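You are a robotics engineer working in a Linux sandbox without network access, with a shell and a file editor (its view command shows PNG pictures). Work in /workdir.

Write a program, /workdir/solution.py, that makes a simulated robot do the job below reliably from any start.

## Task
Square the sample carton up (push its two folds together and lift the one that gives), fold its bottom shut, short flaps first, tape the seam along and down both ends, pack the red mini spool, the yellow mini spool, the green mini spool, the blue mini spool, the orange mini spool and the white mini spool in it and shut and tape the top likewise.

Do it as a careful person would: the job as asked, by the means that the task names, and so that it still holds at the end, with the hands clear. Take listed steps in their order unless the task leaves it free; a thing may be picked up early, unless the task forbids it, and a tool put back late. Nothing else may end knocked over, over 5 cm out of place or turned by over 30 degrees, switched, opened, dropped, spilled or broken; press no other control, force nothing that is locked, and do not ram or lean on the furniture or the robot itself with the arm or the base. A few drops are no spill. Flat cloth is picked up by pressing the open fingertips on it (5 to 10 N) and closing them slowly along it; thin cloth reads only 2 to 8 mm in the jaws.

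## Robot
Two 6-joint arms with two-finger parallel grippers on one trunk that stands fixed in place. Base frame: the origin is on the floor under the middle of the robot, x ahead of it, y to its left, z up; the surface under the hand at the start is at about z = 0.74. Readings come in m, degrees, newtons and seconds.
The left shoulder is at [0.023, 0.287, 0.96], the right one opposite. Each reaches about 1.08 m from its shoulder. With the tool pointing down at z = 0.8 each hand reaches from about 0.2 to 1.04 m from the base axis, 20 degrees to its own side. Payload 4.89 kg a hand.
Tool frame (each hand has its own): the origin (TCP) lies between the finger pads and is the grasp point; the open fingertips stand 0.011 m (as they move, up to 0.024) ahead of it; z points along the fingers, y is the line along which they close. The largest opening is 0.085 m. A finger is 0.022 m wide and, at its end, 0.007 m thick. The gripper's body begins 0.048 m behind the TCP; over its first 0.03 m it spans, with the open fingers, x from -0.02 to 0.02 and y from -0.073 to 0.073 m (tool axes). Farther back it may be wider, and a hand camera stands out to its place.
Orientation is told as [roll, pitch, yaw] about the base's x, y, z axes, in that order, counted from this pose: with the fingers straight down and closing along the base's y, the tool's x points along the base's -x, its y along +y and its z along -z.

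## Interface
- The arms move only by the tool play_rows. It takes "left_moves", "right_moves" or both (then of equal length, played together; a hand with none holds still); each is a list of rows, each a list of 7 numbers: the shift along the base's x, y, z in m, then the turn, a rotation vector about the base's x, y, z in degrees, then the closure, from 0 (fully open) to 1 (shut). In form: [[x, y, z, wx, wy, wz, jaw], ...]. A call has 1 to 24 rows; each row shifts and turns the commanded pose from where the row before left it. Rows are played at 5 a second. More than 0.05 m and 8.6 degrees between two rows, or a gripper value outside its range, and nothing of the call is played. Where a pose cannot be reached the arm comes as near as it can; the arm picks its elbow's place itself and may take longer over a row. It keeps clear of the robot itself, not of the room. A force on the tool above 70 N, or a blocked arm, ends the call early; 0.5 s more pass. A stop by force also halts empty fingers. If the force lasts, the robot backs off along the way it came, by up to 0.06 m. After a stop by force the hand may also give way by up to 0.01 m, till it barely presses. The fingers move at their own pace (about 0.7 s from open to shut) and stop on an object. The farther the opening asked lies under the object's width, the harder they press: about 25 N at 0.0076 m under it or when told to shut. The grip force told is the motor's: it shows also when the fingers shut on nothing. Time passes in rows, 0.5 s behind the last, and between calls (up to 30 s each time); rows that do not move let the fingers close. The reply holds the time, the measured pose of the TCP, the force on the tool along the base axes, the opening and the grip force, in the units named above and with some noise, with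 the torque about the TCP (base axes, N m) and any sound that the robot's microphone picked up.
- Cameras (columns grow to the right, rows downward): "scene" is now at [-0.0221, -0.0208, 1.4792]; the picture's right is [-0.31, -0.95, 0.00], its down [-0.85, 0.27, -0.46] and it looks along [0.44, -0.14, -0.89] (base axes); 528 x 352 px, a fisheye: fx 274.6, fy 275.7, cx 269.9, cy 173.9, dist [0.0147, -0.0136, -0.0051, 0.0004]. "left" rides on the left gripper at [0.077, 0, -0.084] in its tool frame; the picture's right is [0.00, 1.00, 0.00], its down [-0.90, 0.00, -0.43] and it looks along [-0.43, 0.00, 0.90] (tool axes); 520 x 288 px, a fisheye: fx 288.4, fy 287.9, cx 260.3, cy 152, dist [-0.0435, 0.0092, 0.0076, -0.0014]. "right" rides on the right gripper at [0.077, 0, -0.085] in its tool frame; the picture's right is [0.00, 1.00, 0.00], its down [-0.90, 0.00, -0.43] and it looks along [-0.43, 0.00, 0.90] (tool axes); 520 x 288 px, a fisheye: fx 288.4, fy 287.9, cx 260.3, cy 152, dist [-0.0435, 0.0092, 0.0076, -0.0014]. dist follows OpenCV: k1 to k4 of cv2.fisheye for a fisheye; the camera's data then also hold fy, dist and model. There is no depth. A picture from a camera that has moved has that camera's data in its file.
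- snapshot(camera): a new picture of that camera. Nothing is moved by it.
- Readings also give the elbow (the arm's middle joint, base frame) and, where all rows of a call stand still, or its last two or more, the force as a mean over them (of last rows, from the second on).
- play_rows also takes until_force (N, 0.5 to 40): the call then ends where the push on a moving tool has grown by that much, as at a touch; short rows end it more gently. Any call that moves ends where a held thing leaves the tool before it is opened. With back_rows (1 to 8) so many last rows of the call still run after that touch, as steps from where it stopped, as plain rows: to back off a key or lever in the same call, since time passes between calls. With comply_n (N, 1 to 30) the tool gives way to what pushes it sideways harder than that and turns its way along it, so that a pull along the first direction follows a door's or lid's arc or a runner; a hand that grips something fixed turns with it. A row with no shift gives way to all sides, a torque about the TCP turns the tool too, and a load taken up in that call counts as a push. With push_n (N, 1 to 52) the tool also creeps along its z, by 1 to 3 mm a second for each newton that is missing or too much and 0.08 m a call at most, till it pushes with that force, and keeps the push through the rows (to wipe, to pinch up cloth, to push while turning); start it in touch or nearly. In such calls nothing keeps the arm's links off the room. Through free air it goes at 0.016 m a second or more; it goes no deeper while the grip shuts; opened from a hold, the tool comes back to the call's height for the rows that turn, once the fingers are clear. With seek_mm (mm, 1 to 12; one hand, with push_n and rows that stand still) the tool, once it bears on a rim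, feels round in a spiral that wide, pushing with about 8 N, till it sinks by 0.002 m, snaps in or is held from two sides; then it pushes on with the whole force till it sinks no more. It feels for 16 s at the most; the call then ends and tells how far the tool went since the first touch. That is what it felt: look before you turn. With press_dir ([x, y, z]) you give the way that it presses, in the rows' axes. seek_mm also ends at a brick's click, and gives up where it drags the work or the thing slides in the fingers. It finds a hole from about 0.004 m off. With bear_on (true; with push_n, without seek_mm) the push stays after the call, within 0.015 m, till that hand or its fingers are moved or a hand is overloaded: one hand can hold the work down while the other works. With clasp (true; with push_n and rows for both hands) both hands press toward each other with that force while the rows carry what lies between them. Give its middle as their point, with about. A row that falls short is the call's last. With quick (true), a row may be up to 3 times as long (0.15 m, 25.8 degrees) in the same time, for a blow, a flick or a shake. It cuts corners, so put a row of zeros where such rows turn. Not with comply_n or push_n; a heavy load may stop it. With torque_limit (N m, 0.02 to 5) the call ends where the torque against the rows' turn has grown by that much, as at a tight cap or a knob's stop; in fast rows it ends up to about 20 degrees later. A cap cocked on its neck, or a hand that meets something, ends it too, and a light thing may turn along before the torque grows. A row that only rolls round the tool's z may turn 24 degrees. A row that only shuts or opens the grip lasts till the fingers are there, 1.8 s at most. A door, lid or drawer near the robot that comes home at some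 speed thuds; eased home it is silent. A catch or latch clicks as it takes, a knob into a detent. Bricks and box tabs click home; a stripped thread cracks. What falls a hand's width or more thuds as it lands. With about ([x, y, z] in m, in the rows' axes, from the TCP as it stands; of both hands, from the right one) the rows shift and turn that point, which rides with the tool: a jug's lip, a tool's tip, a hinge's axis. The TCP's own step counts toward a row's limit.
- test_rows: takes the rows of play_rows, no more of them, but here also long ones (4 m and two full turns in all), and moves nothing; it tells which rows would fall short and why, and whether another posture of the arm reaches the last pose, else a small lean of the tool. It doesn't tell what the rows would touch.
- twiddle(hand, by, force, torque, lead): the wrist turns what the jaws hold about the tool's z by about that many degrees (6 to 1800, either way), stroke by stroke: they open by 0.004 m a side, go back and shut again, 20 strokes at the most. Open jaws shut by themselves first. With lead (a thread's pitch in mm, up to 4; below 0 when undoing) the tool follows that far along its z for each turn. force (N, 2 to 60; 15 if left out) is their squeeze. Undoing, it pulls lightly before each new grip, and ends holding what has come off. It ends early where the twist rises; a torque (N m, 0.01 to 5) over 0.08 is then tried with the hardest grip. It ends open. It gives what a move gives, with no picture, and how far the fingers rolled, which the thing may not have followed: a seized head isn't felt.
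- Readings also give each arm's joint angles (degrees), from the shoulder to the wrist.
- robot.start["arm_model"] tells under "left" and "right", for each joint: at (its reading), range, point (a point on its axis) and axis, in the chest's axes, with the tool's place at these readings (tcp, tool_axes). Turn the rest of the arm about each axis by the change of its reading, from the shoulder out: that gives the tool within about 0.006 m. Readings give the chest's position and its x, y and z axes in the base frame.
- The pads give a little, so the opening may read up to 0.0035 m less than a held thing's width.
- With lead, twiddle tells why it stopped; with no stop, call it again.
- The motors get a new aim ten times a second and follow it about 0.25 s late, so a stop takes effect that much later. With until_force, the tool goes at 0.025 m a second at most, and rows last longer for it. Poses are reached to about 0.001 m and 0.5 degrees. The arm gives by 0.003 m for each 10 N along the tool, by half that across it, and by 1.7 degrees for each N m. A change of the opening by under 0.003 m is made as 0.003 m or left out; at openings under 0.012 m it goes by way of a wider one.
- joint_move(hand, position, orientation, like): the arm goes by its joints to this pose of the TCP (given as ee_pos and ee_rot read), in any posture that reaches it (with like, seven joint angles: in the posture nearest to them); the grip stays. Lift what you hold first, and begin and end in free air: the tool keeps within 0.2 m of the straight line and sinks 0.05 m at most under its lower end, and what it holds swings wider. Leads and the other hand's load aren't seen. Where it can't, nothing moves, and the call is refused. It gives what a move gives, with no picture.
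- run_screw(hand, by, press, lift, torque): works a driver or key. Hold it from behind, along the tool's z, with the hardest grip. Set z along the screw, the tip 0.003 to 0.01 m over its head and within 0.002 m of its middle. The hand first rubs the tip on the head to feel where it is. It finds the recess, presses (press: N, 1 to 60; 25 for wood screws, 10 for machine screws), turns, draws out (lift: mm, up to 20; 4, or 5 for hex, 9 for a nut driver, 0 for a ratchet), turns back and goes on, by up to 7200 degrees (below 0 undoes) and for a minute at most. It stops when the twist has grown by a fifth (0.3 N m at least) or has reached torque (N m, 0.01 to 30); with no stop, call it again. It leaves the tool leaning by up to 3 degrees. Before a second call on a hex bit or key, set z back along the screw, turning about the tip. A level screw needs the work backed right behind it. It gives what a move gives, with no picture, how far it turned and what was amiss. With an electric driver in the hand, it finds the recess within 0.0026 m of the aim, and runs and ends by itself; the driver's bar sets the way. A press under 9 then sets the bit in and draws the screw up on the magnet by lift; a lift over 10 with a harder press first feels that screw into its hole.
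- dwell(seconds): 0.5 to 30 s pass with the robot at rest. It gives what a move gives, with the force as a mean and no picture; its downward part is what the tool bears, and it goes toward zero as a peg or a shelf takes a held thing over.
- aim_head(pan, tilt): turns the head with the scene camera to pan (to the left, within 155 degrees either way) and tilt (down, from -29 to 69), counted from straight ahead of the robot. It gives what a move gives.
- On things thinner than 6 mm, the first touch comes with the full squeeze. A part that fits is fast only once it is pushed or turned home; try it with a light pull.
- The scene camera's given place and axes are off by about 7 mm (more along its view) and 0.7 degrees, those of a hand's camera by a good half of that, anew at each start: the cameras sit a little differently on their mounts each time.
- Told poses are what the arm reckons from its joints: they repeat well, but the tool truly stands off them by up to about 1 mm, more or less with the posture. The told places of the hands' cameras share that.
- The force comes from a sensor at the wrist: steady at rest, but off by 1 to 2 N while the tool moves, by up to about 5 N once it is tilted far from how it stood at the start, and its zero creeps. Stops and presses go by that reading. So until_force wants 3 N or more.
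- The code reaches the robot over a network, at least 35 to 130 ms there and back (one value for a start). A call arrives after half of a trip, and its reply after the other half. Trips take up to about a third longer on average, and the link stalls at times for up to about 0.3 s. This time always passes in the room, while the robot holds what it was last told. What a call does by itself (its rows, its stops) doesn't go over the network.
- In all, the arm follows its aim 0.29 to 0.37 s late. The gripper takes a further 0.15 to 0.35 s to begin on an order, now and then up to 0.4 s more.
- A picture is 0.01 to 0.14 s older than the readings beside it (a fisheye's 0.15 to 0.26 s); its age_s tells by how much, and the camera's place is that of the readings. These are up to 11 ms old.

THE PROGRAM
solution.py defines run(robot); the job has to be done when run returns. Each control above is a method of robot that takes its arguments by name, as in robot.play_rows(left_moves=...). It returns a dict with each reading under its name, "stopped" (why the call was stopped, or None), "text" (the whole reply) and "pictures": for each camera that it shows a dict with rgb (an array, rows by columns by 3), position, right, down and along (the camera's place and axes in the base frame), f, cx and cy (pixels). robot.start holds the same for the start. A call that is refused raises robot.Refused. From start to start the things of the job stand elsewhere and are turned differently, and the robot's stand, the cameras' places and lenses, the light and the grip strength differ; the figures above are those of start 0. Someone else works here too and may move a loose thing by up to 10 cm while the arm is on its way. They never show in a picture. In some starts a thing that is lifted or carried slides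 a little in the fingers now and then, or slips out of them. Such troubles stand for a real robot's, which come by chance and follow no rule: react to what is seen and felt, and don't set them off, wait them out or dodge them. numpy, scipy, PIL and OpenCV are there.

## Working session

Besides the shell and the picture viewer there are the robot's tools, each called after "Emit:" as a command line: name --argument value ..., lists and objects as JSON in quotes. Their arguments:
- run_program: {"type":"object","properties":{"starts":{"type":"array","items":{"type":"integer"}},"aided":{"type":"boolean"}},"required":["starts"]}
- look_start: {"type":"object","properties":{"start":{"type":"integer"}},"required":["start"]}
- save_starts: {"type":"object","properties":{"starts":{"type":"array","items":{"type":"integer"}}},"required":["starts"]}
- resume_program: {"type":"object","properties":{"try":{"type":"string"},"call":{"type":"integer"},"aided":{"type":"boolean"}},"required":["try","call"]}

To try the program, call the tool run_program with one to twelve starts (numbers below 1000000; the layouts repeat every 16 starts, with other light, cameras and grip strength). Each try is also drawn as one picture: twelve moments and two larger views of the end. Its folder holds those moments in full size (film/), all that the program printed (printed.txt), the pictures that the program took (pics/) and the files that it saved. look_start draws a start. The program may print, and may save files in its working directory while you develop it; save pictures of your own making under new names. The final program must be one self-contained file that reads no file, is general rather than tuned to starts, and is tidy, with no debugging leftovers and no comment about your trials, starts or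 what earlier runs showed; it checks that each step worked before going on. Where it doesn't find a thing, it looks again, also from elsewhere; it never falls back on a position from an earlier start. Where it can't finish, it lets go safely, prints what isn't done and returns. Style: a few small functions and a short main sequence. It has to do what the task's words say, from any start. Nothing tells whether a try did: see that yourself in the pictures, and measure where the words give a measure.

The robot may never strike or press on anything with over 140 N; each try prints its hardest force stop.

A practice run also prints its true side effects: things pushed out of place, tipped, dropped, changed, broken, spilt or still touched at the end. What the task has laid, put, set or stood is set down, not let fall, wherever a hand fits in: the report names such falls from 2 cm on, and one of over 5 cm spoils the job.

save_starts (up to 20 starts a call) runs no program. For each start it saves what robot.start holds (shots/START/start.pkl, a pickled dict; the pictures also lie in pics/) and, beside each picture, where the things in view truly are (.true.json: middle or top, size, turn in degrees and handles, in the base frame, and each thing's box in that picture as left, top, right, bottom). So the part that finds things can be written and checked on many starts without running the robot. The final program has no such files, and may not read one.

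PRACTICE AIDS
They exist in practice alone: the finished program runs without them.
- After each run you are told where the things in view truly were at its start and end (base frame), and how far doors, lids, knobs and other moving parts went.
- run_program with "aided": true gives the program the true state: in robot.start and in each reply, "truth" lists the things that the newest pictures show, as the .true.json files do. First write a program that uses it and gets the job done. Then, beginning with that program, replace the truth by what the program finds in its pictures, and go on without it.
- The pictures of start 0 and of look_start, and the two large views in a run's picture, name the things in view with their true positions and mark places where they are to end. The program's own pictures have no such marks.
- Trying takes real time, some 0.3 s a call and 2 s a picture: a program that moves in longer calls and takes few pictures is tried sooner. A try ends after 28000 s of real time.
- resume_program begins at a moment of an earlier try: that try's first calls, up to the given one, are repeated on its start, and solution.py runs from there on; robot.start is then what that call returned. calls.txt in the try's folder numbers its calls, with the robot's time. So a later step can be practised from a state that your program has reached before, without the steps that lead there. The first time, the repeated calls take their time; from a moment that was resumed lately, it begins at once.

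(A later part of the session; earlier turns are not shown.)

```bash
cd /workdir && cat src/20_vision.py
```

```text
# ---------------------------------------------------------------- fitting outlines to pictures

class View:
    """A picture whose colours, as logarithms, can be read along rays; NaN where it shows nothing."""

    def __init__(self, picture):
        self.camera = Pose(vec(*picture["position"]),
                           vec(picture["right"], picture["down"], picture["along"]).T)
        self.focus, self.middle = vec(picture["f"], picture["fy"]), vec(picture["cx"], picture["cy"])
        self.lens = [*picture["dist"][::-1], 1]
        self.image = np.log(cv2.GaussianBlur(np.float32(picture["rgb"]), (0, 0), 0.7) + 30)

    def hide(self, polygons):
        cv2.fillPoly(self.image, list(np.int32(polygons)), (np.nan,) * 3)

    def pixels(self, rays):
        aside = np.hypot(rays[..., 0], rays[..., 1]) + 1e-9
        angle = np.minimum(np.arctan2(aside, rays[..., 2]), 1.4)
        scale = angle * np.polyval(self.lens, angle ** 2) / aside
        return np.float32(rays[..., :2] * scale[..., None] * self.focus + self.middle)

    def read(self, rays):
        return cv2.remap(self.image, self.pixels(rays), None, cv2.INTER_LINEAR, borderValue=(np.nan,) * 3)

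    def colours(self, points):
        return self.read(self.camera.local(points)[None])[0]


# An outline is an array of samples. Each has a point, the way out of the thing, a direction
# along which it must be seen more than along that way, and weights for the change of colour.
DARK, BROWN, RED, PALE = vec(1, 1, 1), vec(-9, 12, 0), vec(-6, 6, 0), vec(6, 0, -6)


def line(start, end, outward, weights, count, seen=9 * Z):
    return vec(*[(start + (end - start) * t, outward, seen, weights)
                 for t in (np.arange(count) + 0.5) / count])


def circle(count):
    return vec(*[turn(Z, a) @ X for a in np.arange(count) * 360 / count])


def ring(middle, radius, weights, count):
    return vec(*[(middle + out * radius, out, 9 * Z, weights) for out in circle(count)])


def drum(middle, radius, half, weights, count):
    """The edges of a cylinder along z; only those on its silhouette count in a view."""
    rims = [(middle + out * radius + end * half, unit(out + end), unit(out - end), weights)
            for out in circle(count) for end in (Z, -Z)]
    flanks = [(middle + out * radius + Z * half * t, out, np.cross(out, Z) * np.tan(np.pi / count), weights)
              for out in circle(count) for t in (-0.6, 0, 0.6)]
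    return vec(*rims, *flanks)


def polygon(corners, weights, pitch):
    """The edges of a level face whose corners run anticlockwise."""
    return np.concatenate([line(a, b, unit(np.cross(b - a, Z)), weights, round(np.linalg.norm(b - a) / pitch))
                           for a, b in zip(corners, np.roll(corners, -1, axis=0))])


def block(middle, half, weights, pitch, axes=np.eye(3)):
    """The twelve edges of a block; only those on its silhouette count in a view."""
    faces = unit(np.linalg.inv(axes).T)
    edges = []
    for i, j, k in ((0, 1, 2), (1, 2, 0), (2, 0, 1)):
        for a, b in ((1, 1), (1, -1), (-1, 1), (-1, -1)):
            centre = middle + a * half[j] * axes[j] + b * half[k] * axes[k]
            outward, seen = a * faces[j] + b * faces[k], a * faces[j] - b * faces[k]
            edges.append(line(centre - half[i] * axes[i], centre + half[i] * axes[i], unit(outward), weights,
                              round(2 * half[i] / pitch) or 1, seen / np.linalg.norm(outward)))
    return np.concatenate(edges)


def placed(outline, pose):
    return np.concatenate([pose.at(outline[:, :1]), outline[:, 1:3] @ pose.R.T, outline[:, 3:]], axis=1)


def match(views, outline, places, axes, reach):
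    """Scores poses by the changes of colour between both sides of the outline, so far from it."""
    points, outward, seen, weights = outline.transpose(1, 0, 2)
    total, count, wanted = np.zeros((3, len(places)))
    for view in views:
        for part in np.array_split(np.arange(len(places)), 1 + len(places) // 2000):
            rays = points - np.einsum("pi,pij->pj", view.camera.p - places[part], axes[part])[:, None]
            shown = np.abs((rays * outward).sum(-1)) < np.abs((rays * seen).sum(-1))
            into = axes[part].transpose(0, 2, 1) @ view.camera.R
            change = view.read((rays + outward * reach) @ into) - view.read((rays - outward * reach) @ into)
            change = np.where(shown, (change * weights).sum(-1), np.nan)
            total[part] += np.nansum(change / (1 + np.abs(change)), axis=1)
            count[part] += np.isfinite(change).sum(axis=1)
            wanted[part] = shown.sum(axis=1)
    return total / np.maximum(count, 0.7 * wanted + 1)


def lattice(counts):
    ticks = [np.arange(-n, n + 1) for n in np.ceil(counts)]
    return np.stack(np.meshgrid(*ticks), axis=-1).reshape(-1, len(ticks))


def fit(views, outline, pose, spans, step, reach=0.002):
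    """The best pose of an outline and its score, searched from coarse to fine.

    spans are the three shifts and three turns, in the given pose's axes, that are searched."""
    size = np.linalg.norm(outline[:, 0, :2], axis=1).max()
    units = np.repeat([1, np.degrees(1 / size)], 3)
    cells = lattice(spans / units / step)
    while True:
        moves = cells * units * step
        places = pose.at(moves[:, :3])
        axes = pose.R @ Rotation.from_rotvec(np.radians(moves[:, 3:])).as_matrix()
        scores = match(views, outline, places, axes, max(step, reach))
        best = np.argsort(-scores)[:60]
        if step < reach / 4:
            return Pose(places[best[0]], axes[best[0]]), scores[best[0]]
        cells = np.unique((2 * cells[best, None] + lattice(np.sign(spans))).reshape(-1, 6), axis=0)
        step /= 2


def best_fit(views, guesses, spans, step, reach=0.002):
    """The pose, score and name of the best of several guesses, each a name, an outline and a pose."""
    return max(((*fit(views, outline, pose, spans, step, reach), name) for name, outline, pose in guesses),
               key=lambda found: found[1])


# ---------------------------------------------------------------- the things' outlines

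def pad_outline(side):
    corners = vec([-0.0096, 0.0425, -0.011], [-0.0096, 0.0425, 0.009], [0.0096, 0.0425, 0.009],
                  [0.0096, 0.05, 0.009], [0.0096, 0.05, 0.004]) * (1, side, 1)
    outward = unit(vec([-1, -side, 0], [0, -side, 1], [1, 0, 1], [1, side, 0]))
    return np.concatenate([line(a, b, out, DARK, count)
                           for a, b, out, count in zip(corners, corners[1:], outward, (6, 8, 6, 3))])


PADS = np.concatenate([pad_outline(1), pad_outline(-1)])
FINGER_IN_PICTURE = vec((0, 288), (0, 235), (80, 215), (105, 175), (150, 175), (172, 225), (155, 288))
TABLE_CORNER = np.concatenate([line(0 * X, -1.2 * Y, -X, vec(-3, 1, 0), 30),
                               line(0 * X, 0.5 * X, Y, vec(-3, 1, 0), 15)])

# A spool, from the middle of its top; its black flange looks white where a lamp glares on it.
SPOOL_SHELL = np.concatenate([ring(0 * Z, SPOOL_RADIUS, DARK, 12), vec(*[
    (out * SPOOL_RADIUS - Z * SPOOL_HEIGHT, unit(out - Z), unit(out + Z), DARK) for out in circle(10)])])
SPOOL_LOOKS = (np.concatenate([SPOOL_SHELL, ring(0 * Z, 0.0225, -DARK, 10), ring(0 * Z, 0.0135, DARK, 10)]),
               np.concatenate([SPOOL_SHELL, ring(0 * Z, 0.006, DARK, 10)]))


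def lying_flange(reach):
    """The thin +x flange of a spool that lies on its side, for matching at this reach."""
    outer = [(out * SPOOL_RADIUS + Z * (0.018 + reach / 2), unit(out + Z), unit(out - Z), DARK) for out in circle(16)]
    inner = [(out * SPOOL_RADIUS + Z * (0.0176 - reach), -Z, 9 * X, DARK) for out in circle(16)[6:11]]
    return placed(vec(*outer, *inner), Pose(Z * (SPOOL_RADIUS - SPOOL_HEIGHT), turn(Y, 90)))


LYING_SPOOL = np.concatenate([placed(lying_flange(0.0015), level((0, 0), 0, end)) for end in (0, 180)])

# The gun's frame has its origin in the handle, x toward the roller and z up as the gun lies.
GUN_HEIGHT, HUB, HUB_RADIUS = 0.029, vec(0.13, 0.027, 0.0265), 0.0367
ROLLER, ROLLER_RADIUS = vec(0.235, -0.032, 0), 0.012
HANDLE = block(X * 0.0075, (0.0675, 0.0095, 0.016), RED, 0.012)
ROLL = drum(HUB * (1, 1, 0), 0.053, 0.024, -PALE, 20)
PLATE = polygon(vec(*[(x, y, -0.029) for x, y in ((0.053, -0.014), (0.186, -0.028), (0.234, -0.041),
                                                  (0.244, -0.026), (0.16, 0.041), (0.053, 0.042))]), PALE, 0.016)
GUN = np.concatenate([HANDLE, ring(HUB, HUB_RADIUS, RED, 24)])
GUN_UNDERSIDE = np.concatenate([PLATE, HANDLE[HANDLE[:, 0, 0] < 0.05], ROLL[ROLL[:, 0, 1] > 0.04]])
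GUN_ON_EDGE = np.concatenate([HANDLE, ROLL])
EDGEWISE = np.column_stack([-Y, Z, -X])     # the gun's axes with the roll up and the roller toward -y
# The ways in which a dropped gun comes to rest over a place on the table, with their outlines.
LYING, OVERTURNED, STANDING, ON_BACK, ON_BELLY = (Pose(R @ X * -0.08, R).height(z) for R, z in (
    (np.eye(3), GUN_HEIGHT), (turn(Y, -4) @ turn(X, 180), 0.021), (turn(X, 131) @ EDGEWISE, 0.169),
    (turn(X, 201) @ EDGEWISE, 0.032), (turn(X, -6.4) @ EDGEWISE, 0.018)))
GUN_RESTS = [(rest, placed(outline, rest)) for rest, outline in (
    (LYING, GUN), (OVERTURNED, GUN_UNDERSIDE),
    (STANDING, GUN_ON_EDGE), (ON_BACK, GUN_ON_EDGE), (ON_BELLY, GUN_ON_EDGE))]
HUB_RING = np.concatenate([ring(0 * Z, HUB_RADIUS + offset, weights, 20)
                           for offset, weights in ((0, RED), (0.0007, DARK), (-0.0007, -DARK))])


class Form:
    """A shape that the carton takes: the height of its frame over the table, and its outlines."""

    def __init__(self, height, *outlines):
        self.height, self.outlines = height, outlines
        self.low, self.high = outlines[0][:, 0].min(axis=0), outlines[0][:, 0].max(axis=0)


def tube_form(angle):
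    """The lying carton, opened by an angle; the frame is under the middle of the lowest wall."""
    rising = turn(X, 90 - angle) @ Z
    card = CARD * rising[2]
    return Form(0.0, block(Z * CARD + rising * WIDTH, (RIM, LENGTH + card, WIDTH + card), BROWN, 0.02,
                           vec(X, Y, rising)))


def box_form(low, high, skews=(0,)):
    middle, half = (vec(*low) + high) / 2, (high - vec(*low)) / 2
    return Form(-low[2], *[block(middle, half, BROWN, 0.02, vec(turn(Z, skew) @ X, Y, Z)) for skew in skews])


def standing_form(below, above, skews=(0,)):
    end = LENGTH + CARD - 0.002 * (above == RIM)    # the short flaps stand lower: an open end looks shorter
    return box_form((-WIDTH - CARD, -end, -below), (WIDTH + CARD, end, above), skews)


TUBES = {tube_form(angle): angle for angle in (2, 14, 26, 38, 50, 60, 69, 77, 84, 90, 96)}
FLAT = next(iter(TUBES))
OPEN_ENDED = standing_form(RIM, RIM, (0, -8, -4, 4, 8))
UPTURNED, UPRIGHT, SHUT = standing_form(RIM, LID), standing_form(LID, RIM), standing_form(LID, LID)
ON_END = box_form((-RIM, -WIDTH - CARD, -LENGTH - CARD), (LID, WIDTH + CARD, LENGTH + CARD))


# ---------------------------------------------------------------- finding the things

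class Scene:
    """Looks for the things and keeps where they were last seen."""

    def __init__(self, arms):
        self.arms = arms
        self.camera_errors = {"scene": 0 * X}
        self.table = self.form = self.carton = self.carton_view = self.floor = self.gun = None
        self.work = self.packing = self.gun_home = self.gun_rest = None     # chosen by look_round
        self.expected = []                # what may have become of the carton since it was seen
        self.spools, self.packed = {}, []
        self.just_taped = False           # a strip is laid, but the gun is not put back yet
        self.slots = [vec(across, along, 0) for along in (-0.067, 0.067, 0.0) for across in (-0.035, 0.035)]

    def view(self, camera, picture=None, tool=None):
        view = View(picture or self.arms.picture(camera))
        error = self.camera_errors[camera]
        if camera in HANDS:
            error = (tool or self.arms.measured(camera)).R @ error
            view.hide([FINGER_IN_PICTURE, FINGER_IN_PICTURE * (-1, 1) + (view.image.shape[1], 0)])
        view.camera = view.camera.shift(-error)
        return view

    def look_at(self, hand, target, distance, heading=0.0, leans=range(0, 60, 5)):
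        """A view from a hand that looks down at a place, as steeply as the arm reaches."""
        back = vec(0.077, 0, -0.084) + vec(-0.36, 0, 0.93) * distance
        axes = [turn(Z, heading) @ turn(Y, -lean) @ DOWN for lean in leans]
        poses = [Pose(target - R @ back, R, OPEN) for R in axes]
        pose = next((pose for pose in poses if reaches(hand, pose)), within_reach(hand, poses[0]))
        self.arms.stay_near(**{hand: pose})
        return self.view(hand)

    def calibrate(self, hand, shots):
        """Tells from the fingertips in its pictures how far a hand's camera sits off its told place."""
        views = [View(picture) for picture, _ in shots]
        for view, (_, tool) in zip(views, shots):
            view.camera = tool.relate(view.camera)
        pads, score = fit(views, PADS, level((0, 0), 0), (0.014, 0.014, 0.018, 0, 0, 0), 0.002, 0.0007)
        self.camera_errors[hand] = pads.p * (score > 0.3)

    def survey(self, aside=0.0, hands=HANDS):
        """Views of the whole table from either hand."""
        shots = {hand: [] for hand in hands}
        for x, y in ((0.52, 0.02), (0.63, 0.2), (0.74, 0.1)):
            places = {"left": vec(x - aside, y + aside, 1.1), "right": vec(x - aside, -0.4 - y - aside, 1.1)}
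            self.arms.travel(**{hand: within_reach(hand, Pose(places[hand], DOWN, OPEN)) for hand in hands})
            for hand in hands:
                shots[hand].append((self.arms.picture(hand), self.arms.measured(hand)))
        for hand in set(hands) - set(self.camera_errors):
            self.calibrate(hand, shots[hand])
        return {hand: [self.view(hand, *shot) for shot in shots[hand]] for hand in hands}

    def find_everything(self):
        for aside in (0.0, 0.06, 0.12):
            left, right = self.survey(aside).values()
            self.table, table_score = fit(left[:2] + right[:1], TABLE_CORNER, level((0.57, 0.33), TABLE),
                                          (0.2, 0.25, 0, 0, 0, 10), 0.025, 0.005)
            self.carton, carton_score = fit([left[0], right[0], right[2]], FLAT.outlines[0],
                                            self.table.carry(level((0.24, -0.52), 0)),
                                            (0.16, 0.25, 0, 0, 0, 60), 0.016, 0.005)
            self.gun, gun_score = fit(right, GUN, self.table.carry(level((0.17, -0.92), GUN_HEIGHT)),
                                      (0.18, 0.25, 0, 0, 0, 70), 0.012, 0.004)
            self.form = FLAT
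            self.find_spools(left)
            if min(table_score, carton_score, gun_score) > 0.27 and len(self.spools) == len(COLOURS):
                return
        raise Trouble("not all things were found")

    def find_spools(self, views):
        """Notes, by their colours, the spools that stand or lie on the table."""
        def rate(outline, reach, heading=0):
            return match(views, outline, places, np.broadcast_to(turn(Z, heading), (len(places), 3, 3)), reach)

        places = self.table.at(vec(0.255, -0.405, SPOOL_HEIGHT) + lattice((82, 132, 0)) * 0.003)
        places = places[self.carton_gap(places - Z * SPOOL_HEIGHT) > 0.015]
        flanges = [rate(lying_flange(0.004), 0.004, heading) for heading in range(0, 360, 18)]
        scores = np.max([*(rate(look, 0.0025) for look in SPOOL_LOOKS), *np.minimum(flanges[:10], flanges[10:])], axis=0)
        wanted, found = [colour for colour in COLOURS if colour not in self.packed], []
        while len(found) < len(wanted) and scores.max() > 0.25:
            found.append(places[scores.argmax()])
            scores[apart(places, found[-1]) < 0.05] = 0
        misfit = np.zeros((len(wanted), len(found)))
        for column, place in enumerate(found):
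            colours = np.concatenate([view.colours(place + circle(12) * 0.018) for view in views])
            tint = np.nanmedian(-np.diff(colours), axis=0)
            misfit[:, column] = [np.sum((tint - COLOURS[colour]) ** 2) for colour in wanted]
        self.spools = {wanted[row]: found[column] for row, column in zip(*linear_sum_assignment(misfit))}

    def spool(self, colour):
        """Where a spool stands; it is searched for if that isn't known."""
        for aside in (0.0, -0.1, 0.08):
            if colour not in self.spools:
                self.arms.park("right")
                self.find_spools(self.survey(aside, ("left",))["left"])
        if colour not in self.spools:
            raise Trouble(f"the {colour} spool was not found")
        return self.spools[colour]

    def spool_under(self, hand, place):
        """The pose of a spool that is expected under a hand, and whether it stands upright."""
        views, expected = [self.view(hand)], level(place, place[2])
        spool, score, _ = best_fit(views, [(None, look, expected) for look in SPOOL_LOOKS],
                                   (0.025, 0.025, 0, 0, 0, 0), 0.002, 0.0015)
        lying, lying_score = fit(views, LYING_SPOOL, expected, (0.025, 0.025, 0, 0, 0, 90), 0.002, 0.0015)
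        if lying_score > max(score, 0.4):
            return lying, False
        if score < 0.3:
            raise Trouble("the spool is not where it was")
        return spool, True

    def expect(self, form, place):
        self.expected.append((form, place.height(TABLE + form.height)))

    def find_carton(self):
        """Tells which of its last seen and its expected forms the carton has, and where it is."""
        forms = TUBES if self.form in TUBES else [self.form]
        guesses = [(form, self.carton) for form in forms] + self.expected
        likely, place = guesses[-1]
        top = max(form.height + form.high[2] for form, _ in guesses)
        heading, lean = (place.heading, 25) if likely in TUBES else (0, 0)
        if self.arms.on_lid:
            heading, lean, guesses = 90, 15, guesses[-1:]
        else:
            self.arms.park("left")
        guesses = [(form, outline, pose) for form, pose in guesses for outline in form.outlines]
        for distance, aside, span, spin, enough in ((0.4, 0, 0.12, 20, 0.27), (0.47, -35, 0.22, 60, 0.24),
                                                    (0.47, 25, 0.22, 60, 0.2)):
            self.carton_view = self.look_at("right", place.height(TABLE + top / 2).p, distance + top / 3,
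                                            heading + aside, range(lean, 60, 5))
            pose, score, form = best_fit([self.carton_view], guesses, (span, span, 0, 0, 0, spin), 0.014)
            if score > enough:
                self.form, self.carton, self.expected = form, pose, []
                return form
        raise Trouble("the carton was not found")

    def new_in_carton(self):
        """The cells of the open carton's floor that a spool has come to cover since the last call."""
        def floor(error=0):
            return self.carton_view.colours(self.carton.at(cells + error + Z * (0.03 - LID))).reshape(73, 51, 3)

        def changed(now):
            now = now - np.nanmedian(now - before, axis=(0, 1))
            change = np.maximum(now - cv2.dilate(before, None), cv2.erode(before, None) - now)
            return cells[change.max(axis=-1).ravel() > 0.15]

        cells = lattice((25, 36, 0)) * 0.003
        before, self.floor = floor() if self.floor is None else self.floor, floor()
        covered = min((changed(floor(error)) for error in lattice((4, 5, 0)) * 0.003), key=len)
        log('    new cells', len(covered))
        return covered if len(covered) > 200 else None

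    def check_tape(self):
        """Looks from both ends whether the seam and the end walls are yellower than the card beside."""
        spots = vec(*[(0, along, LID) for along in np.linspace(-0.112, 0.112, 17)],
                    *[(0, end * (LENGTH + CARD), LID - down) for end in (-1, 1) for down in (0.02, 0.03, 0.04)])
        taped = np.zeros(len(spots), bool)
        for hand, end, heading, lean in (("right", -1, 90, 35), ("left", 1, -20, 35),
                                         ("right", -1, 105, 15), ("left", 1, -55, 20)):
            view = self.look_at(hand, self.carton.at((0, end * 0.07, 0.03)), 0.33, heading, range(lean, 60, 5))
            tints = vec(*[view.colours(self.carton.at(spots + X * across)) @ (1, 0, -1)
                          for across in (-0.01, 0.01, -0.045, 0.045)])
            facing = (spots[:, 2] == LID) | (spots[:, 1] * end > 0)
            log('    tape', hand, (tints[:2].mean(axis=0) - tints[2:].mean(axis=0))[facing][-3:].round(2), (100*(tints[:2].mean(axis=0) - tints[2:].mean(axis=0))[:17]).round())
            taped |= facing & (tints[:2].mean(axis=0) - tints[2:].mean(axis=0) > 0.07)
            self.arms.park(hand)
            if taped.all():
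                return
        raise Trouble("the tape does not cover the seam and both ends")

    @property
    def clear_height(self):
        """The height of a TCP that carries a spool over the carton and all else that it works with."""
        return TABLE + max(self.form.height + self.form.high[2], SPOOL_HEIGHT) + 0.055

    def carton_gap(self, points):
        local = self.carton.local(points)
        return np.maximum(self.form.low - local, local - self.form.high).max(axis=-1)

    def gun_under_hand(self, expected, enough):
        gun, score = fit([self.view("right")], GUN, expected, (0.1, 0.1, 0, 0, 0, 20), 0.008)
        return gun if score > enough else None

    def find_gun(self):
        """Searches the table for the gun, from afar and then closely, however it rests."""
        def search(views, place, spans):
            guesses = [(rest, outline, level(place, TABLE)) for rest, outline in GUN_RESTS]
            return best_fit(views, guesses, (*spans, 0, 0, 0, 180), 0.014)

        for spot, heading in (((0.27, -0.87), 0), ((0.45, -0.8), 0), ((0.35, -0.45), 50)):
            place = self.table.at((*spot, 0))
            found, score, _ = search([self.look_at("right", place, 0.58, heading)], place, (0.3, 0.38))
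            if score > 0.24:
                views = [self.look_at("right", found.p, 0.48, heading + aside) for aside in (-25, 25)]
                found, score, rest = search(views, found.p, (0.16, 0.16))
                if score > 0.3:
                    return found.carry(rest)
        raise Trouble("the gun was not found")

    def gun_in_hand(self, grasp):
        """The tool's pose in the gun's frame, which was about the given one."""
        tool = self.arms.measured("right").jaws(0)
        hub = tool.carry(grasp.relate(Pose(HUB, np.eye(3))))
        seen, score = fit([self.view("right")], HUB_RING, hub, (0.024, 0.002, 0.02, 0, 12, 0), 0.002, 0.0007)
        if score < 0.4:
            raise Trouble("the gun does not sit well in the hand")
        grasp = seen.relate(tool).shift(HUB)
        return grasp.shift(-Y * grasp.p[1])
```

```bash
cd /workdir && cat src/30_steps.py
```

```text
# ---------------------------------------------------------------- squaring and turning the carton

def side_hand(side, tilt, lean):
    """Axes of a hand at the +y (side 1) or -y side: camera outward, tilted out, leant toward -x."""
    return turn(Y, -lean) @ turn(X, -side * tilt) @ turn(Z, -side * 90) @ DOWN


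def at_folds(flat, left_angle, right_angle, bite, right_tilt=None):
    """Both hands in the folds, when these stand at such angles round the crease on the table."""
    crease = vec(0, -LENGTH, 0.0035)
    left = crease + turn(X, left_angle) @ Y * 2 * LENGTH
    right = crease - turn(X, -right_angle) @ Y * 2 * WIDTH
    inward = unit(right - left) * bite
    left_tilt = np.interp(left_angle, [0, 3, 15], [6, 17, 40])
    right_tilt = right_tilt or np.interp(right_angle, [30, 60, 75], [10, 28, 42])
    R = turn(X, -left_tilt) @ side_hand(1, 0, 30)
    return (flat.carry(tip_at(left + inward + R[:, 2] * 0.0045, R, 0, -0.011, -0.0065)),
            flat.carry(tip_at(right - inward, side_hand(-1, right_tilt, 0), 0.06, -0.011)))


def open_tube(arms, flat, angle):
    """Pushes the folds together, lifts the right one and bends on past square, for it springs back."""
    def lead(stations, step):
        arms.go(*zip(*(at_folds(flat, *station) for station in stations)), step=step, spin=5)

    angle, gap = (2, 0.012) if angle < 10 else (angle - 6, 0.025)
    left, right = at_folds(flat, 0, angle, -gap)
    arms.travel(left=left.shift(Z * 0.06), right=right.shift(Z * 0.06), over=0.98)
    arms.rebase(*HANDS)
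    arms.go(left, right, step=0.012)
    if angle == 2:
        lead([(0, 2, 0), (0, 1.4, 0.018)], 0.003)
        lead([(0, 6, 0.018)], 0.002)
    lead([(0, b, bite) for b, bite in ((8, 0.015), (12, 0.009), (16, 0.006), (20, 0.005), (32, 0.002))
          if b >= angle] or [(0, angle, 0.002)], 0.005)
    rise = [(0, b, 0.002) for b in range(35, 61, 5) if b > angle]
    over = [(a, 60 + a / 3.6, 0.002) for a in range(3, 55, 3)]
    lead(rise + over, 0.012)
    arms.wait(30)                     # the creases set while they are held
    back = [(a, b, 0.002, 42) for a, b in ((45, 81), (36, 84), (24, 86), (15, 85), (8, 82), (3, 79), (2, 74))]
    lead(back + [(2, 68, -0.01, 42), (3, 62, -0.02, 42)], 0.01)


def quarter_turn(arms, start, end, half_gap, depth, below):
    """Clasps the carton between both hands and tips it away from the robot by a right angle.

    start and end are frames at its middle with y from hand to hand; depth and below are its
    extents from there along +x and -z at the start."""
    def hands(frame, lean, gap):
        return [frame.carry(tip_at(side * gap * Y, side_hand(side, 48, lean), OPEN, -0.011))
                for side in (1, -1)]

    tight, loose = half_gap - 0.0025, half_gap + 0.025
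    left, right = hands(start, 52, loose)
    arms.travel(left=left, right=right, over=start.p[2] + 0.17)
    unloaded = arms.force("left") - arms.force("right")
    arms.go(*hands(start, 52, tight), step=0.005)
    if (arms.force("left") - arms.force("right") - unloaded) @ start.R[:, 1] < 5:
        raise Trouble("the hands did not get hold of the carton")
    path = []
    for angle in range(0, 91, 5):
        lift = TABLE + 0.02 + vec(depth, 0, below) @ turn(Y, angle)[:, 2]
        path.append(hands(blend(start, end, angle / 90).height(lift), 52 - angle, tight))
    arms.go(*zip(*path), step=0.012)
    arms.go(*zip(hands(end, -38, tight), hands(end, -38, loose)), step=0.005)
    arms.go(*hands(end.shift(Z * 0.08), 0, loose))


def slide_by_flap(arms, box, target):
    """Slides the open carton to another place and heading by one of its upright long flaps."""
    grasp = Pose(vec(-WIDTH - CARD / 2, 0, RIM - 0.008), turn(Z, -90) @ DOWN, 0.05)
    arms.travel(right=box.carry(grasp), over=box.p[2] + RIM + 0.05)
    if not 0.002 < arms.grip("right", 0) < 0.007:
        raise Trouble("the hand missed the flap")
    path = [blend(box, target, t) for t in np.linspace(0, 1, 13)[1:]]
    arms.go(right=[frame.carry(grasp.jaws(0)) for frame in path], step=0.015, spin=5)
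    arms.grip("right", 0.04)
    arms.shift("right", Z * 0.06)


# ---------------------------------------------------------------- folding the flaps

def on_flap(crease, out, angle, radius, R, opening, finger=0, clear=0.0):
    """Fingertips on the outside of a flap that is folded in from upright by an angle."""
    swing = turn(np.cross(out, Z), angle)
    normal = swing @ out
    return tip_on(crease + swing @ Z * radius + normal * (CARD + clear), normal, R, opening, finger)


FOLDING = {"left": side_hand(1, 40, 0), "right": turn(Y, -15) @ turn(Z, 180) @ DOWN}


def fold_short_flaps(arms, box):
    """Folds both short flaps against each other; the open right hand ends up holding both."""
    def left(angle, clear=0.0):
        radius = np.interp(angle, [0, 45, 90], [0.073, 0.066, 0.045])
        return box.carry(on_flap(vec(0, LENGTH, SHORT_CREASE), Y, angle, radius,
                                 FOLDING["left"], 0, clear=clear))

    def right(angle, clear=0.0):
        radius = np.interp(angle, [0, 45, 90], [0.073, 0.07, 0.074])
        return box.carry(on_flap(vec(0, -LENGTH, SHORT_CREASE), -Y, angle, radius,
                                 FOLDING["right"], OPEN, 1, clear))

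    arms.travel(left=left(0, 0.025), right=right(0, 0.025), over=box.p[2] + RIM + 0.05)
    late = range(54, 95, 10)
    angles = [(a, a) for a in range(0, 46, 9)] + [(a, 45) for a in late] + [(94, a) for a in late]
    arms.go([left(a) for a, _ in angles], [right(a) for _, a in angles], step=0.012)


def fold_long_flaps(arms, box):
    """Folds the long flaps over the held short ones; the open left hand ends up holding both.

    A push on one flap would shove the light carton away, so the left hand pinches its flap and
    turns it about the crease, which also anchors the carton while the right hand folds the other."""
    def pinch(angle, opening=0.0, back=0.0):
        swing = turn(Y, -angle)
        place = vec(WIDTH, LENGTH - 0.01 + back, LONG_CREASE) + swing @ vec(CARD / 2, 0, 0.068)
        return box.carry(Pose(place, side_hand(1, 62, angle), opening))

    def left(angle, clear=0.0):
        radius = np.interp(angle, [20, 90], [0.065, 0.039])
        return box.carry(on_flap(vec(WIDTH, 0.07, LONG_CREASE), X, angle, radius,
                                 FOLDING["left"], OPEN, 1, clear))

    def right(angle, clear=0.0):
        crease = vec(-WIDTH, np.interp(angle, [40, 90], [0, -0.04]), LONG_CREASE)
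        radius = np.interp(angle, [0, 50, 90], [0.074, 0.06, 0.055])
        return box.carry(on_flap(crease, -X, angle, radius, FOLDING["right"], OPEN, clear=clear))

    along = box.R[:, 1]
    away = arms.goal["left"].shift(along * 0.06 + Z * 0.03).jaws(0.04)
    arms.go(left=[away, pinch(0, 0.04, 0.05), pinch(0, 0.04)])
    if not 0.002 < arms.grip("left", 0) < 0.007:
        raise Trouble("the hand missed the long flap")
    arms.go(left=[pinch(a) for a in range(5, 61, 5)], step=0.008)
    arms.go(right=[arms.goal["right"].shift(Z * 0.12), right(0, 0.02).shift(Z * 0.045), right(0, 0.02)])
    arms.go(right=[right(a) for a in range(0, 91, 10)] + [right(90, -0.007)], step=0.01)
    arms.go(left=[pinch(a) for a in range(55, 29, -5)])
    arms.grip("left", 0.02)
    arms.go(left=[pinch(30, 0.02, 0.05), left(15, 0.01).shift(along * 0.085), left(15, 0.01)], step=0.02)
    unloaded = arms.force("left")
    arms.go(left=[left(a) for a in range(20, 91, 10)] + [left(90, -0.014)], step=0.012)
    arms.shift("right", Z * 0.1)
    arms.press("left", -Z, 22, 0.012, unloaded)
    arms.on_lid = True


# ---------------------------------------------------------------- taping

GUN_GRASP = Pose(vec(0.046, 0, 0), turn(Y, -44) @ turn(Z, 180) @ DOWN, 0.0)
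GUN_CORNERS = vec(*[(x, y, z) for z in (-0.028, 0.028) for x, y in
                    ((-0.06, 0), (0.11, 0.08), (0.175, 0.065), (0.247, -0.025), (0.24, -0.044))])
HANDLE_END = X * -0.018               # a grasp there leaves the gun free to swivel
HANGING = 0.32                        # the height that the gun then needs under the TCP
TAIL = 0.08                           # how far the roller runs down each end


def grip_handle(arms, grasp):
    arms.rebase("right")
    arms.go(right=grasp, step=0.015)
    if not 0.017 < arms.grip("right", 0) < 0.047:
        raise Trouble("the hand missed the gun's handle")


def draw_gun_closer(arms, scene, stray, target):
    """Presses the fingertips on the roll and draws the gun toward the target."""
    roll = stray.at(HUB * (1, 1, 0))
    over, way = roll + Z * (roll[2] - TABLE + 0.015), unit((target.p - roll) * (1, 1, 0)) * 0.16
    for short, lean, heading in product((0, 0.02, 0.04), (20, 35, 50), (0, 25, -25, 50, 75)):
        tips = tip_on(over - X * short, Z, turn(Z, heading) @ turn(Y, -lean) @ turn(Z, 145) @ DOWN, 0)
        if all(room_round(scene, "right", tips.shift(way * t - Z * 0.025)) > 0 for t in (0, 0.5, 1)):
            break
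    else:
        raise Trouble("the gun is out of reach")
    arms.travel(right=tips)
    arms.press("right", -Z, 20, 0.045)
    arms.shift("right", way, step=0.012)
    arms.shift("right", Z * 0.06)


def fetch_gun_back(arms, scene, stray, target):
    """Lifts the stray gun by the handle's end till it hangs, and lets it down at the target."""
    lying = target.R[2, 2] > 0.5

    def nose(gun):
        return unit(gun.R[:, 0] * (1, 1, 0))

    def hand(gun, side, lean):
        closing = side * gun.R[:, 1 if lying else 2]
        R = turn(np.cross(nose(gun), Z), lean) @ np.column_stack([np.cross(Z, closing), closing, -Z])
        return Pose(np.maximum(gun.at(HANDLE_END), (-np.inf, -np.inf, TABLE + GUN_HEIGHT)), R, 0.0)

    for lean, side in product((40, 20, 0, -25, -45), (1, -1)):
        grasp = hand(stray, side, lean).jaws(0.07)
        if room_round(scene, "right", grasp) > 0 and reaches("right", hand(target, side, 0)):
            break
    else:
        return draw_gun_closer(arms, scene, stray, target)
    arms.travel(right=grasp.shift(Z * HOVER))
    grip_handle(arms, grasp)
    lifted, end = hand(stray, side, 0).height(TABLE + HANGING), hand(target, side, 28 * lying).shift(Z * 0.005)
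    arms.held = Load("right", end.jaws(0.06))
    arms.go(right=[within_reach("right", blend(grasp, lifted, t)) for t in np.linspace(0.1, 1, 10)], step=0.02)
    upright = within_reach("right", hand(target, side, 0).shift(nose(target) * 0.12).height(lifted.p[2]))
    beside = apart(scene.carton.p, grasp.p, upright.p) > 0.22
    arms.travel(right=upright, over=HANGING + (TABLE if beside else scene.clear_height - 0.05))
    arms.go(right=hand(target, side, 42 * lying)._replace(p=upright.p), spin=5)     # swings the nose ahead
    hanging = arms.force("right")[2]
    while arms.force("right")[2] < hanging + 3 and arms.goal["right"].p[2] > end.p[2] + 0.03:
        arms.shift("right", Z * -0.007)
    top = arms.goal["right"]
    arms.go(right=[blend(top, end, t).height(end.p[2] + (top.p - end.p)[2] * np.sqrt(1 - t ** 1.5))
                   for t in np.sin(np.linspace(0.1, np.pi / 2, 15))], step=0.012)
    arms.release("right", 0.06)
    arms.shift("right", Z * 0.07)


def locate_gun(arms, scene):
    """Finds a lost gun and sees to it that it lies or stands as the hand can take it for work."""
    place = level(scene.work.p + vec(0.06, -0.41, 0), TABLE)
    for _ in range(5):
        gun = scene.find_gun()
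        handy = place.carry(LYING) if abs(gun.R[2, 2]) > 0.5 else place.spin(20).carry(STANDING)
        if any(rows_needed(gun, pose, 0.1, 25) == 1 for pose in (handy, scene.gun_rest)):
            return gun
        fetch_gun_back(arms, scene, gun, handy)
    raise Trouble("the gun could not be set right")


def take_gun(arms, scene):
    gun, scene.gun = scene.gun, None
    for enough in (0.45, 0.4, 0.35, 0.3):
        expected = gun or locate_gun(arms, scene)
        arms.travel(right=expected.carry(GUN_GRASP.shift(Z * 0.1)).jaws(OPEN), over=scene.clear_height)
        gun = scene.gun_under_hand(expected, enough)
        if gun and apart(gun.p, expected.p) < 0.02:
            grip_handle(arms, gun.carry(GUN_GRASP).jaws(0.05))
            arms.held = Load("right", scene.gun_rest.carry(GUN_GRASP).jaws(0.05), GUN_GRASP.local(GUN_CORNERS))
            arms.shift("right", Z * 0.05, step=0.015)
            return
    raise Trouble("the hand did not get hold of the gun")


def return_gun(arms, scene, place, grasp=GUN_GRASP):
    arms.set_down("right", place.carry(grasp).jaws(0.05), scene.clear_height - 0.02)
    scene.gun = place


def steady_carton(arms, box):
    """The left hand holds the carton down beside the seam."""
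    aside = box.carry(tip_on(vec(0.06, 0.01, LID), Z, turn(Z, -65) @ side_hand(1, 45, 0), 0.04))
    arms.on_lid = False
    arms.travel(left=aside.shift(Z * 0.025), over=aside.p[2] + 0.025)
    unloaded = arms.force("left")
    arms.go(left=aside.shift(Z * -0.011), step=0.006)
    arms.press("left", -Z, 22, 0.02, unloaded)


def tape_seam(arms, scene):
    """Rolls one strip up the far end, along the seam and down the near end, and cuts it."""
    def roller(along, up, slope):
        """The tool pose with the roller's axis there and the handle at this slope."""
        R = turn(X, slope) @ EDGEWISE
        return box.carry(Pose(vec(0, along, up) - R @ ROLLER, R).carry(grasp))

    def lay(*stations, step):
        arms.sounds = ""
        arms.go(right=[roller(*station) for station in stations], step=step)
        if "rip" not in arms.sounds:
            raise Trouble("no tape came off the roll")

    box, grasp = scene.carton, GUN_GRASP
    along = box.R[:, 1]
    end, top = LENGTH + CARD + ROLLER_RADIUS, LID + ROLLER_RADIUS
    if not arms.on_lid:
        steady_carton(arms, box)
    ready = roller(-end - 0.04, LID - TAIL + 0.03, 100)
    arms.travel(right=ready.shift(vec(-0.05, -0.23, TABLE + LID - box.p[2])), over=TABLE + 0.04)
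    arms.go(right=ready)              # the gun was swung round well clear of the carton
    arms.wait(0.5)
    arms.rebase("right")
    grasp, unloaded = scene.gun_in_hand(grasp), arms.force("right")
    arms.go(right=roller(-end - 0.009, LID - TAIL, 100), step=0.01)
    box = box.shift(along * (arms.press("right", along, 4, 0.033, unloaded) - 0.015))
    lay((-end + 0.008, LID, 100), (-end + 0.009, top - 0.003, 97), (-end + 0.017, top - 0.0025, 94),
        (-end + 0.025, top - 0.005, 90), step=0.003)
    box = box.shift(-Z * arms.press("right", -Z, 10, 0.008, unloaded))
    lay((-0.07, top - 0.005, 82), step=0.005)
    grasp = scene.gun_in_hand(grasp)
    if arms.on_lid:
        steady_carton(arms, box)
    lay((0.03, top - 0.006, 68), (end - 0.016, top - 0.0075, 47), step=0.008)
    grasp = scene.gun_in_hand(grasp)
    arms.go(right=[roller(end - 0.005, top - 0.008, 41), roller(end + 0.001, LID, 35),
                   roller(end + 0.001, LID - 0.006, 32)], step=0.005)
    wall = end - 0.001 - arms.press("right", -along, 5.5, 0.021, unloaded)
    lay((wall, LID - TAIL, 32), step=0.003)
    arms.go(right=[roller(end + 0.02, LID - TAIL + 0.02, 40), roller(end + 0.07, top + 0.04, 65)])
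    if "snap" not in arms.sounds.split("rip")[-1]:
        raise Trouble("the tape was not cut")
    arms.shift("left", Z * 0.06)
    return grasp


# ---------------------------------------------------------------- handling the spools

SPOOL_GRIP, HOVER = 0.027, 0.075      # heights of the TCP over a spool's foot, and over the grasp
SPOOL_SQUEEZE, SPOOL_RELEASE, SPOOL_APPROACH = 0.045, 0.062, 0.074
PACKING_LEAN = 15
# Balls that enclose a hand, as their middles in the tool's frame and their radii.
HAND_BALLS = vec(*[(0, side * y, z, radius) for side in (1, -1) for y, z, radius in
                   ((0.04, 0.003, 0.012), (0.045, -0.022, 0.015), (0.052, -0.06, 0.024))],
                 (0, 0, -0.1, 0.047), (0, 0, -0.17, 0.05), (0, 0, -HAND, 0.06), (0.08, 0, -0.092, 0.028))


def spool_grasp(place, heading, lean, foot=TABLE):
    """A hand round an upright spool, with its wrist leant back from the heading."""
    return Pose(vec(*place[:2], foot + SPOOL_GRIP), turn(Z, heading) @ turn(Y, -lean) @ DOWN, SPOOL_APPROACH)


def room_round(scene, hand, grasp, colour=None):
    """How far a hand stays from all but what it takes; -1 where the arm doesn't reach."""
    if not reaches(hand, grasp, grasp.shift(Z * HOVER)):
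        return -1
    balls = np.vstack([grasp.at(HAND_BALLS[:, :3]), *wrist_joints(hand, grasp)])
    spools = [np.maximum(apart(balls, top) - SPOOL_RADIUS, balls[:, 2] - top[2])
              for other, top in scene.spools.items() if other != colour]
    _, beside, above = scene.table.local(balls).T
    furniture = np.maximum(0.012 - beside, above - 0.14)       # it may stand higher than the table
    gaps = np.min([scene.carton_gap(balls), furniture, *spools], axis=0)
    return (gaps - np.append(HAND_BALLS[:, 3], (0.06, 0.075))).min()


def choose_hold(scene, colour, places, hands=("left",), leans=(PACKING_LEAN,)):
    """The hand, heading and lean that suit a spool at all these places, or None."""
    for lean in leans:
        for hand in hands:
            room = {heading: min(room_round(scene, hand, spool_grasp(place, heading, lean), colour)
                                 for place in places) for heading in range(-180, 180, 10)}
            roomy = [heading for heading in room if room[heading] > 0.003]
            if roomy:       # with room to spare, the wrist stays on the robot's side of the spool
                return hand, max(roomy, key=lambda heading: min(room[heading], 0.012)
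                                 + 0.01 * np.sign(lean) * np.cos(np.radians(heading))), lean
    return None


def grip_spool(arms, hand, grasp):
    arms.rebase(hand)
    arms.go(**{hand: [grasp.shift(Z * 0.05), grasp]}, step=0.012)
    if abs(arms.grip(hand, SPOOL_SQUEEZE) - 2 * SPOOL_RADIUS) > 0.006:
        raise Trouble("the hand missed the spool")
    arms.held = Load(hand, grasp)


def stand_spool_up(arms, scene, lying):
    """Takes a spool that lies on its side across its winding and sets it down on a flange."""
    for hand, (first, last), end in product(HANDS, ((40, -50), (-50, 40), (30, -50), (-35, 40)), (0, 180)):
        grasp = spool_grasp(lying.p, lying.heading + end, first)
        hold = choose_hold(scene, None, [lying.p], (hand,), (last,))
        if hold and room_round(scene, hand, grasp) > 0:
            arms.park(*set(HANDS) - {hand})
            arms.travel(**{hand: grasp.shift(Z * HOVER)}, over=scene.clear_height)
            grip_spool(arms, hand, grasp)
            return arms.set_down(hand, spool_grasp(lying.p, *hold[1:]), scene.clear_height)
    raise Trouble("there is no way to stand the spool up")


def take_spool(arms, scene, colour, hand, heading, lean):
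    place = scene.spools.pop(colour)
    for _ in range(3):
        arms.park(*set(HANDS) - {hand})
        arms.travel(**{hand: spool_grasp(place, heading, lean).shift(Z * HOVER).jaws(OPEN)}, over=scene.clear_height)
        spool, upright = scene.spool_under(hand, place)
        if upright:
            return grip_spool(arms, hand, spool_grasp(spool.p, heading, lean))
        stand_spool_up(arms, scene, spool)
    raise Trouble(f"the {colour} spool does not stay upright")


def in_the_way(scene, places):
    """Whether spools at these places would meet the carton, or the hands that work on it."""
    work, flat = scene.work, scene.carton
    lanes = [(scene.carton.p, scene.packing.p, 0.2)]
    if scene.form is not UPRIGHT:
        lanes += [(scene.carton.p, work.p, 0.215), (work.at((0.02, 0, 0)), work.at((0.01, 0.235, 0)), 0.085)]
    if scene.form in TUBES:
        lanes += [(flat.at((-0.1, 0.14, 0)), flat.at((-0.02, 0.14, 0)), 0.078)]
    return np.any([apart(places, start, end) < width for start, end, width in lanes], axis=0)


def set_spool_aside(arms, scene, colour):
    """Moves a spool to the nearest free place from which the left hand can pack it."""
    place = scene.spools[colour]
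    spots = scene.table.at(vec(0.195, -0.205, SPOOL_HEIGHT) + lattice((15, 16, 0)) * 0.01)
    crowded = [apart(spots, top) < 0.078 for other, top in scene.spools.items() if other != colour]
    unsafe = [in_the_way(scene, spots + error) for error in circle(4) * 0.008]
    spots = spots[~np.any(crowded + unsafe, axis=0)]
    for spot in sorted(spots, key=lambda spot: apart(spot, place)):
        hold = choose_hold(scene, colour, [spot, spot + X * 0.008]) and choose_hold(
            scene, colour, [place, spot], HANDS, (PACKING_LEAN, 25, -25, -35, -45))
        if hold:
            take_spool(arms, scene, colour, *hold)
            arms.set_down(hold[0], spool_grasp(spot, *hold[1:]), scene.clear_height)
            scene.spools[colour] = spot
            return
    raise Trouble(f"there is no way to move the {colour} spool")


def put_in_slot(arms, scene):
    """Sets the held spool down in the lowest slot, with the camera toward the carton's middle."""
    box, slot = scene.carton, min(scene.slots, key=lambda slot: slot[2])
    heading = box.heading + np.degrees(np.arctan2(0.9 * np.sign(slot[1] or -1), np.sign(slot[0])))
    floor = TABLE + CARD * (2 if slot[1] else 1) + slot[2]
    end = spool_grasp(box.at(slot), heading, PACKING_LEAN, floor).jaws(SPOOL_SQUEEZE)
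    entry = end.shift(box.R @ slot * (-0.3, -0.3, 0) + Z * 0.055)
    way_in = [entry.height(scene.clear_height), entry, end.shift(Z * 0.048)]
    arms.travel(left=way_in[0], over=scene.clear_height)
    arms.rebase("left")
    arms.go(left=way_in, step=0.02)
    arms.go(left=end, step=0.008)
    if slot[2] > SPOOL_HEIGHT:
        arms.press("left", -Z, 4, slot[2] + 0.01)
    arms.release("left", SPOOL_RELEASE)
    slot[2] += SPOOL_HEIGHT
    arms.go(left=[pose.jaws(SPOOL_RELEASE) for pose in way_in[::-1]], step=0.02)
```

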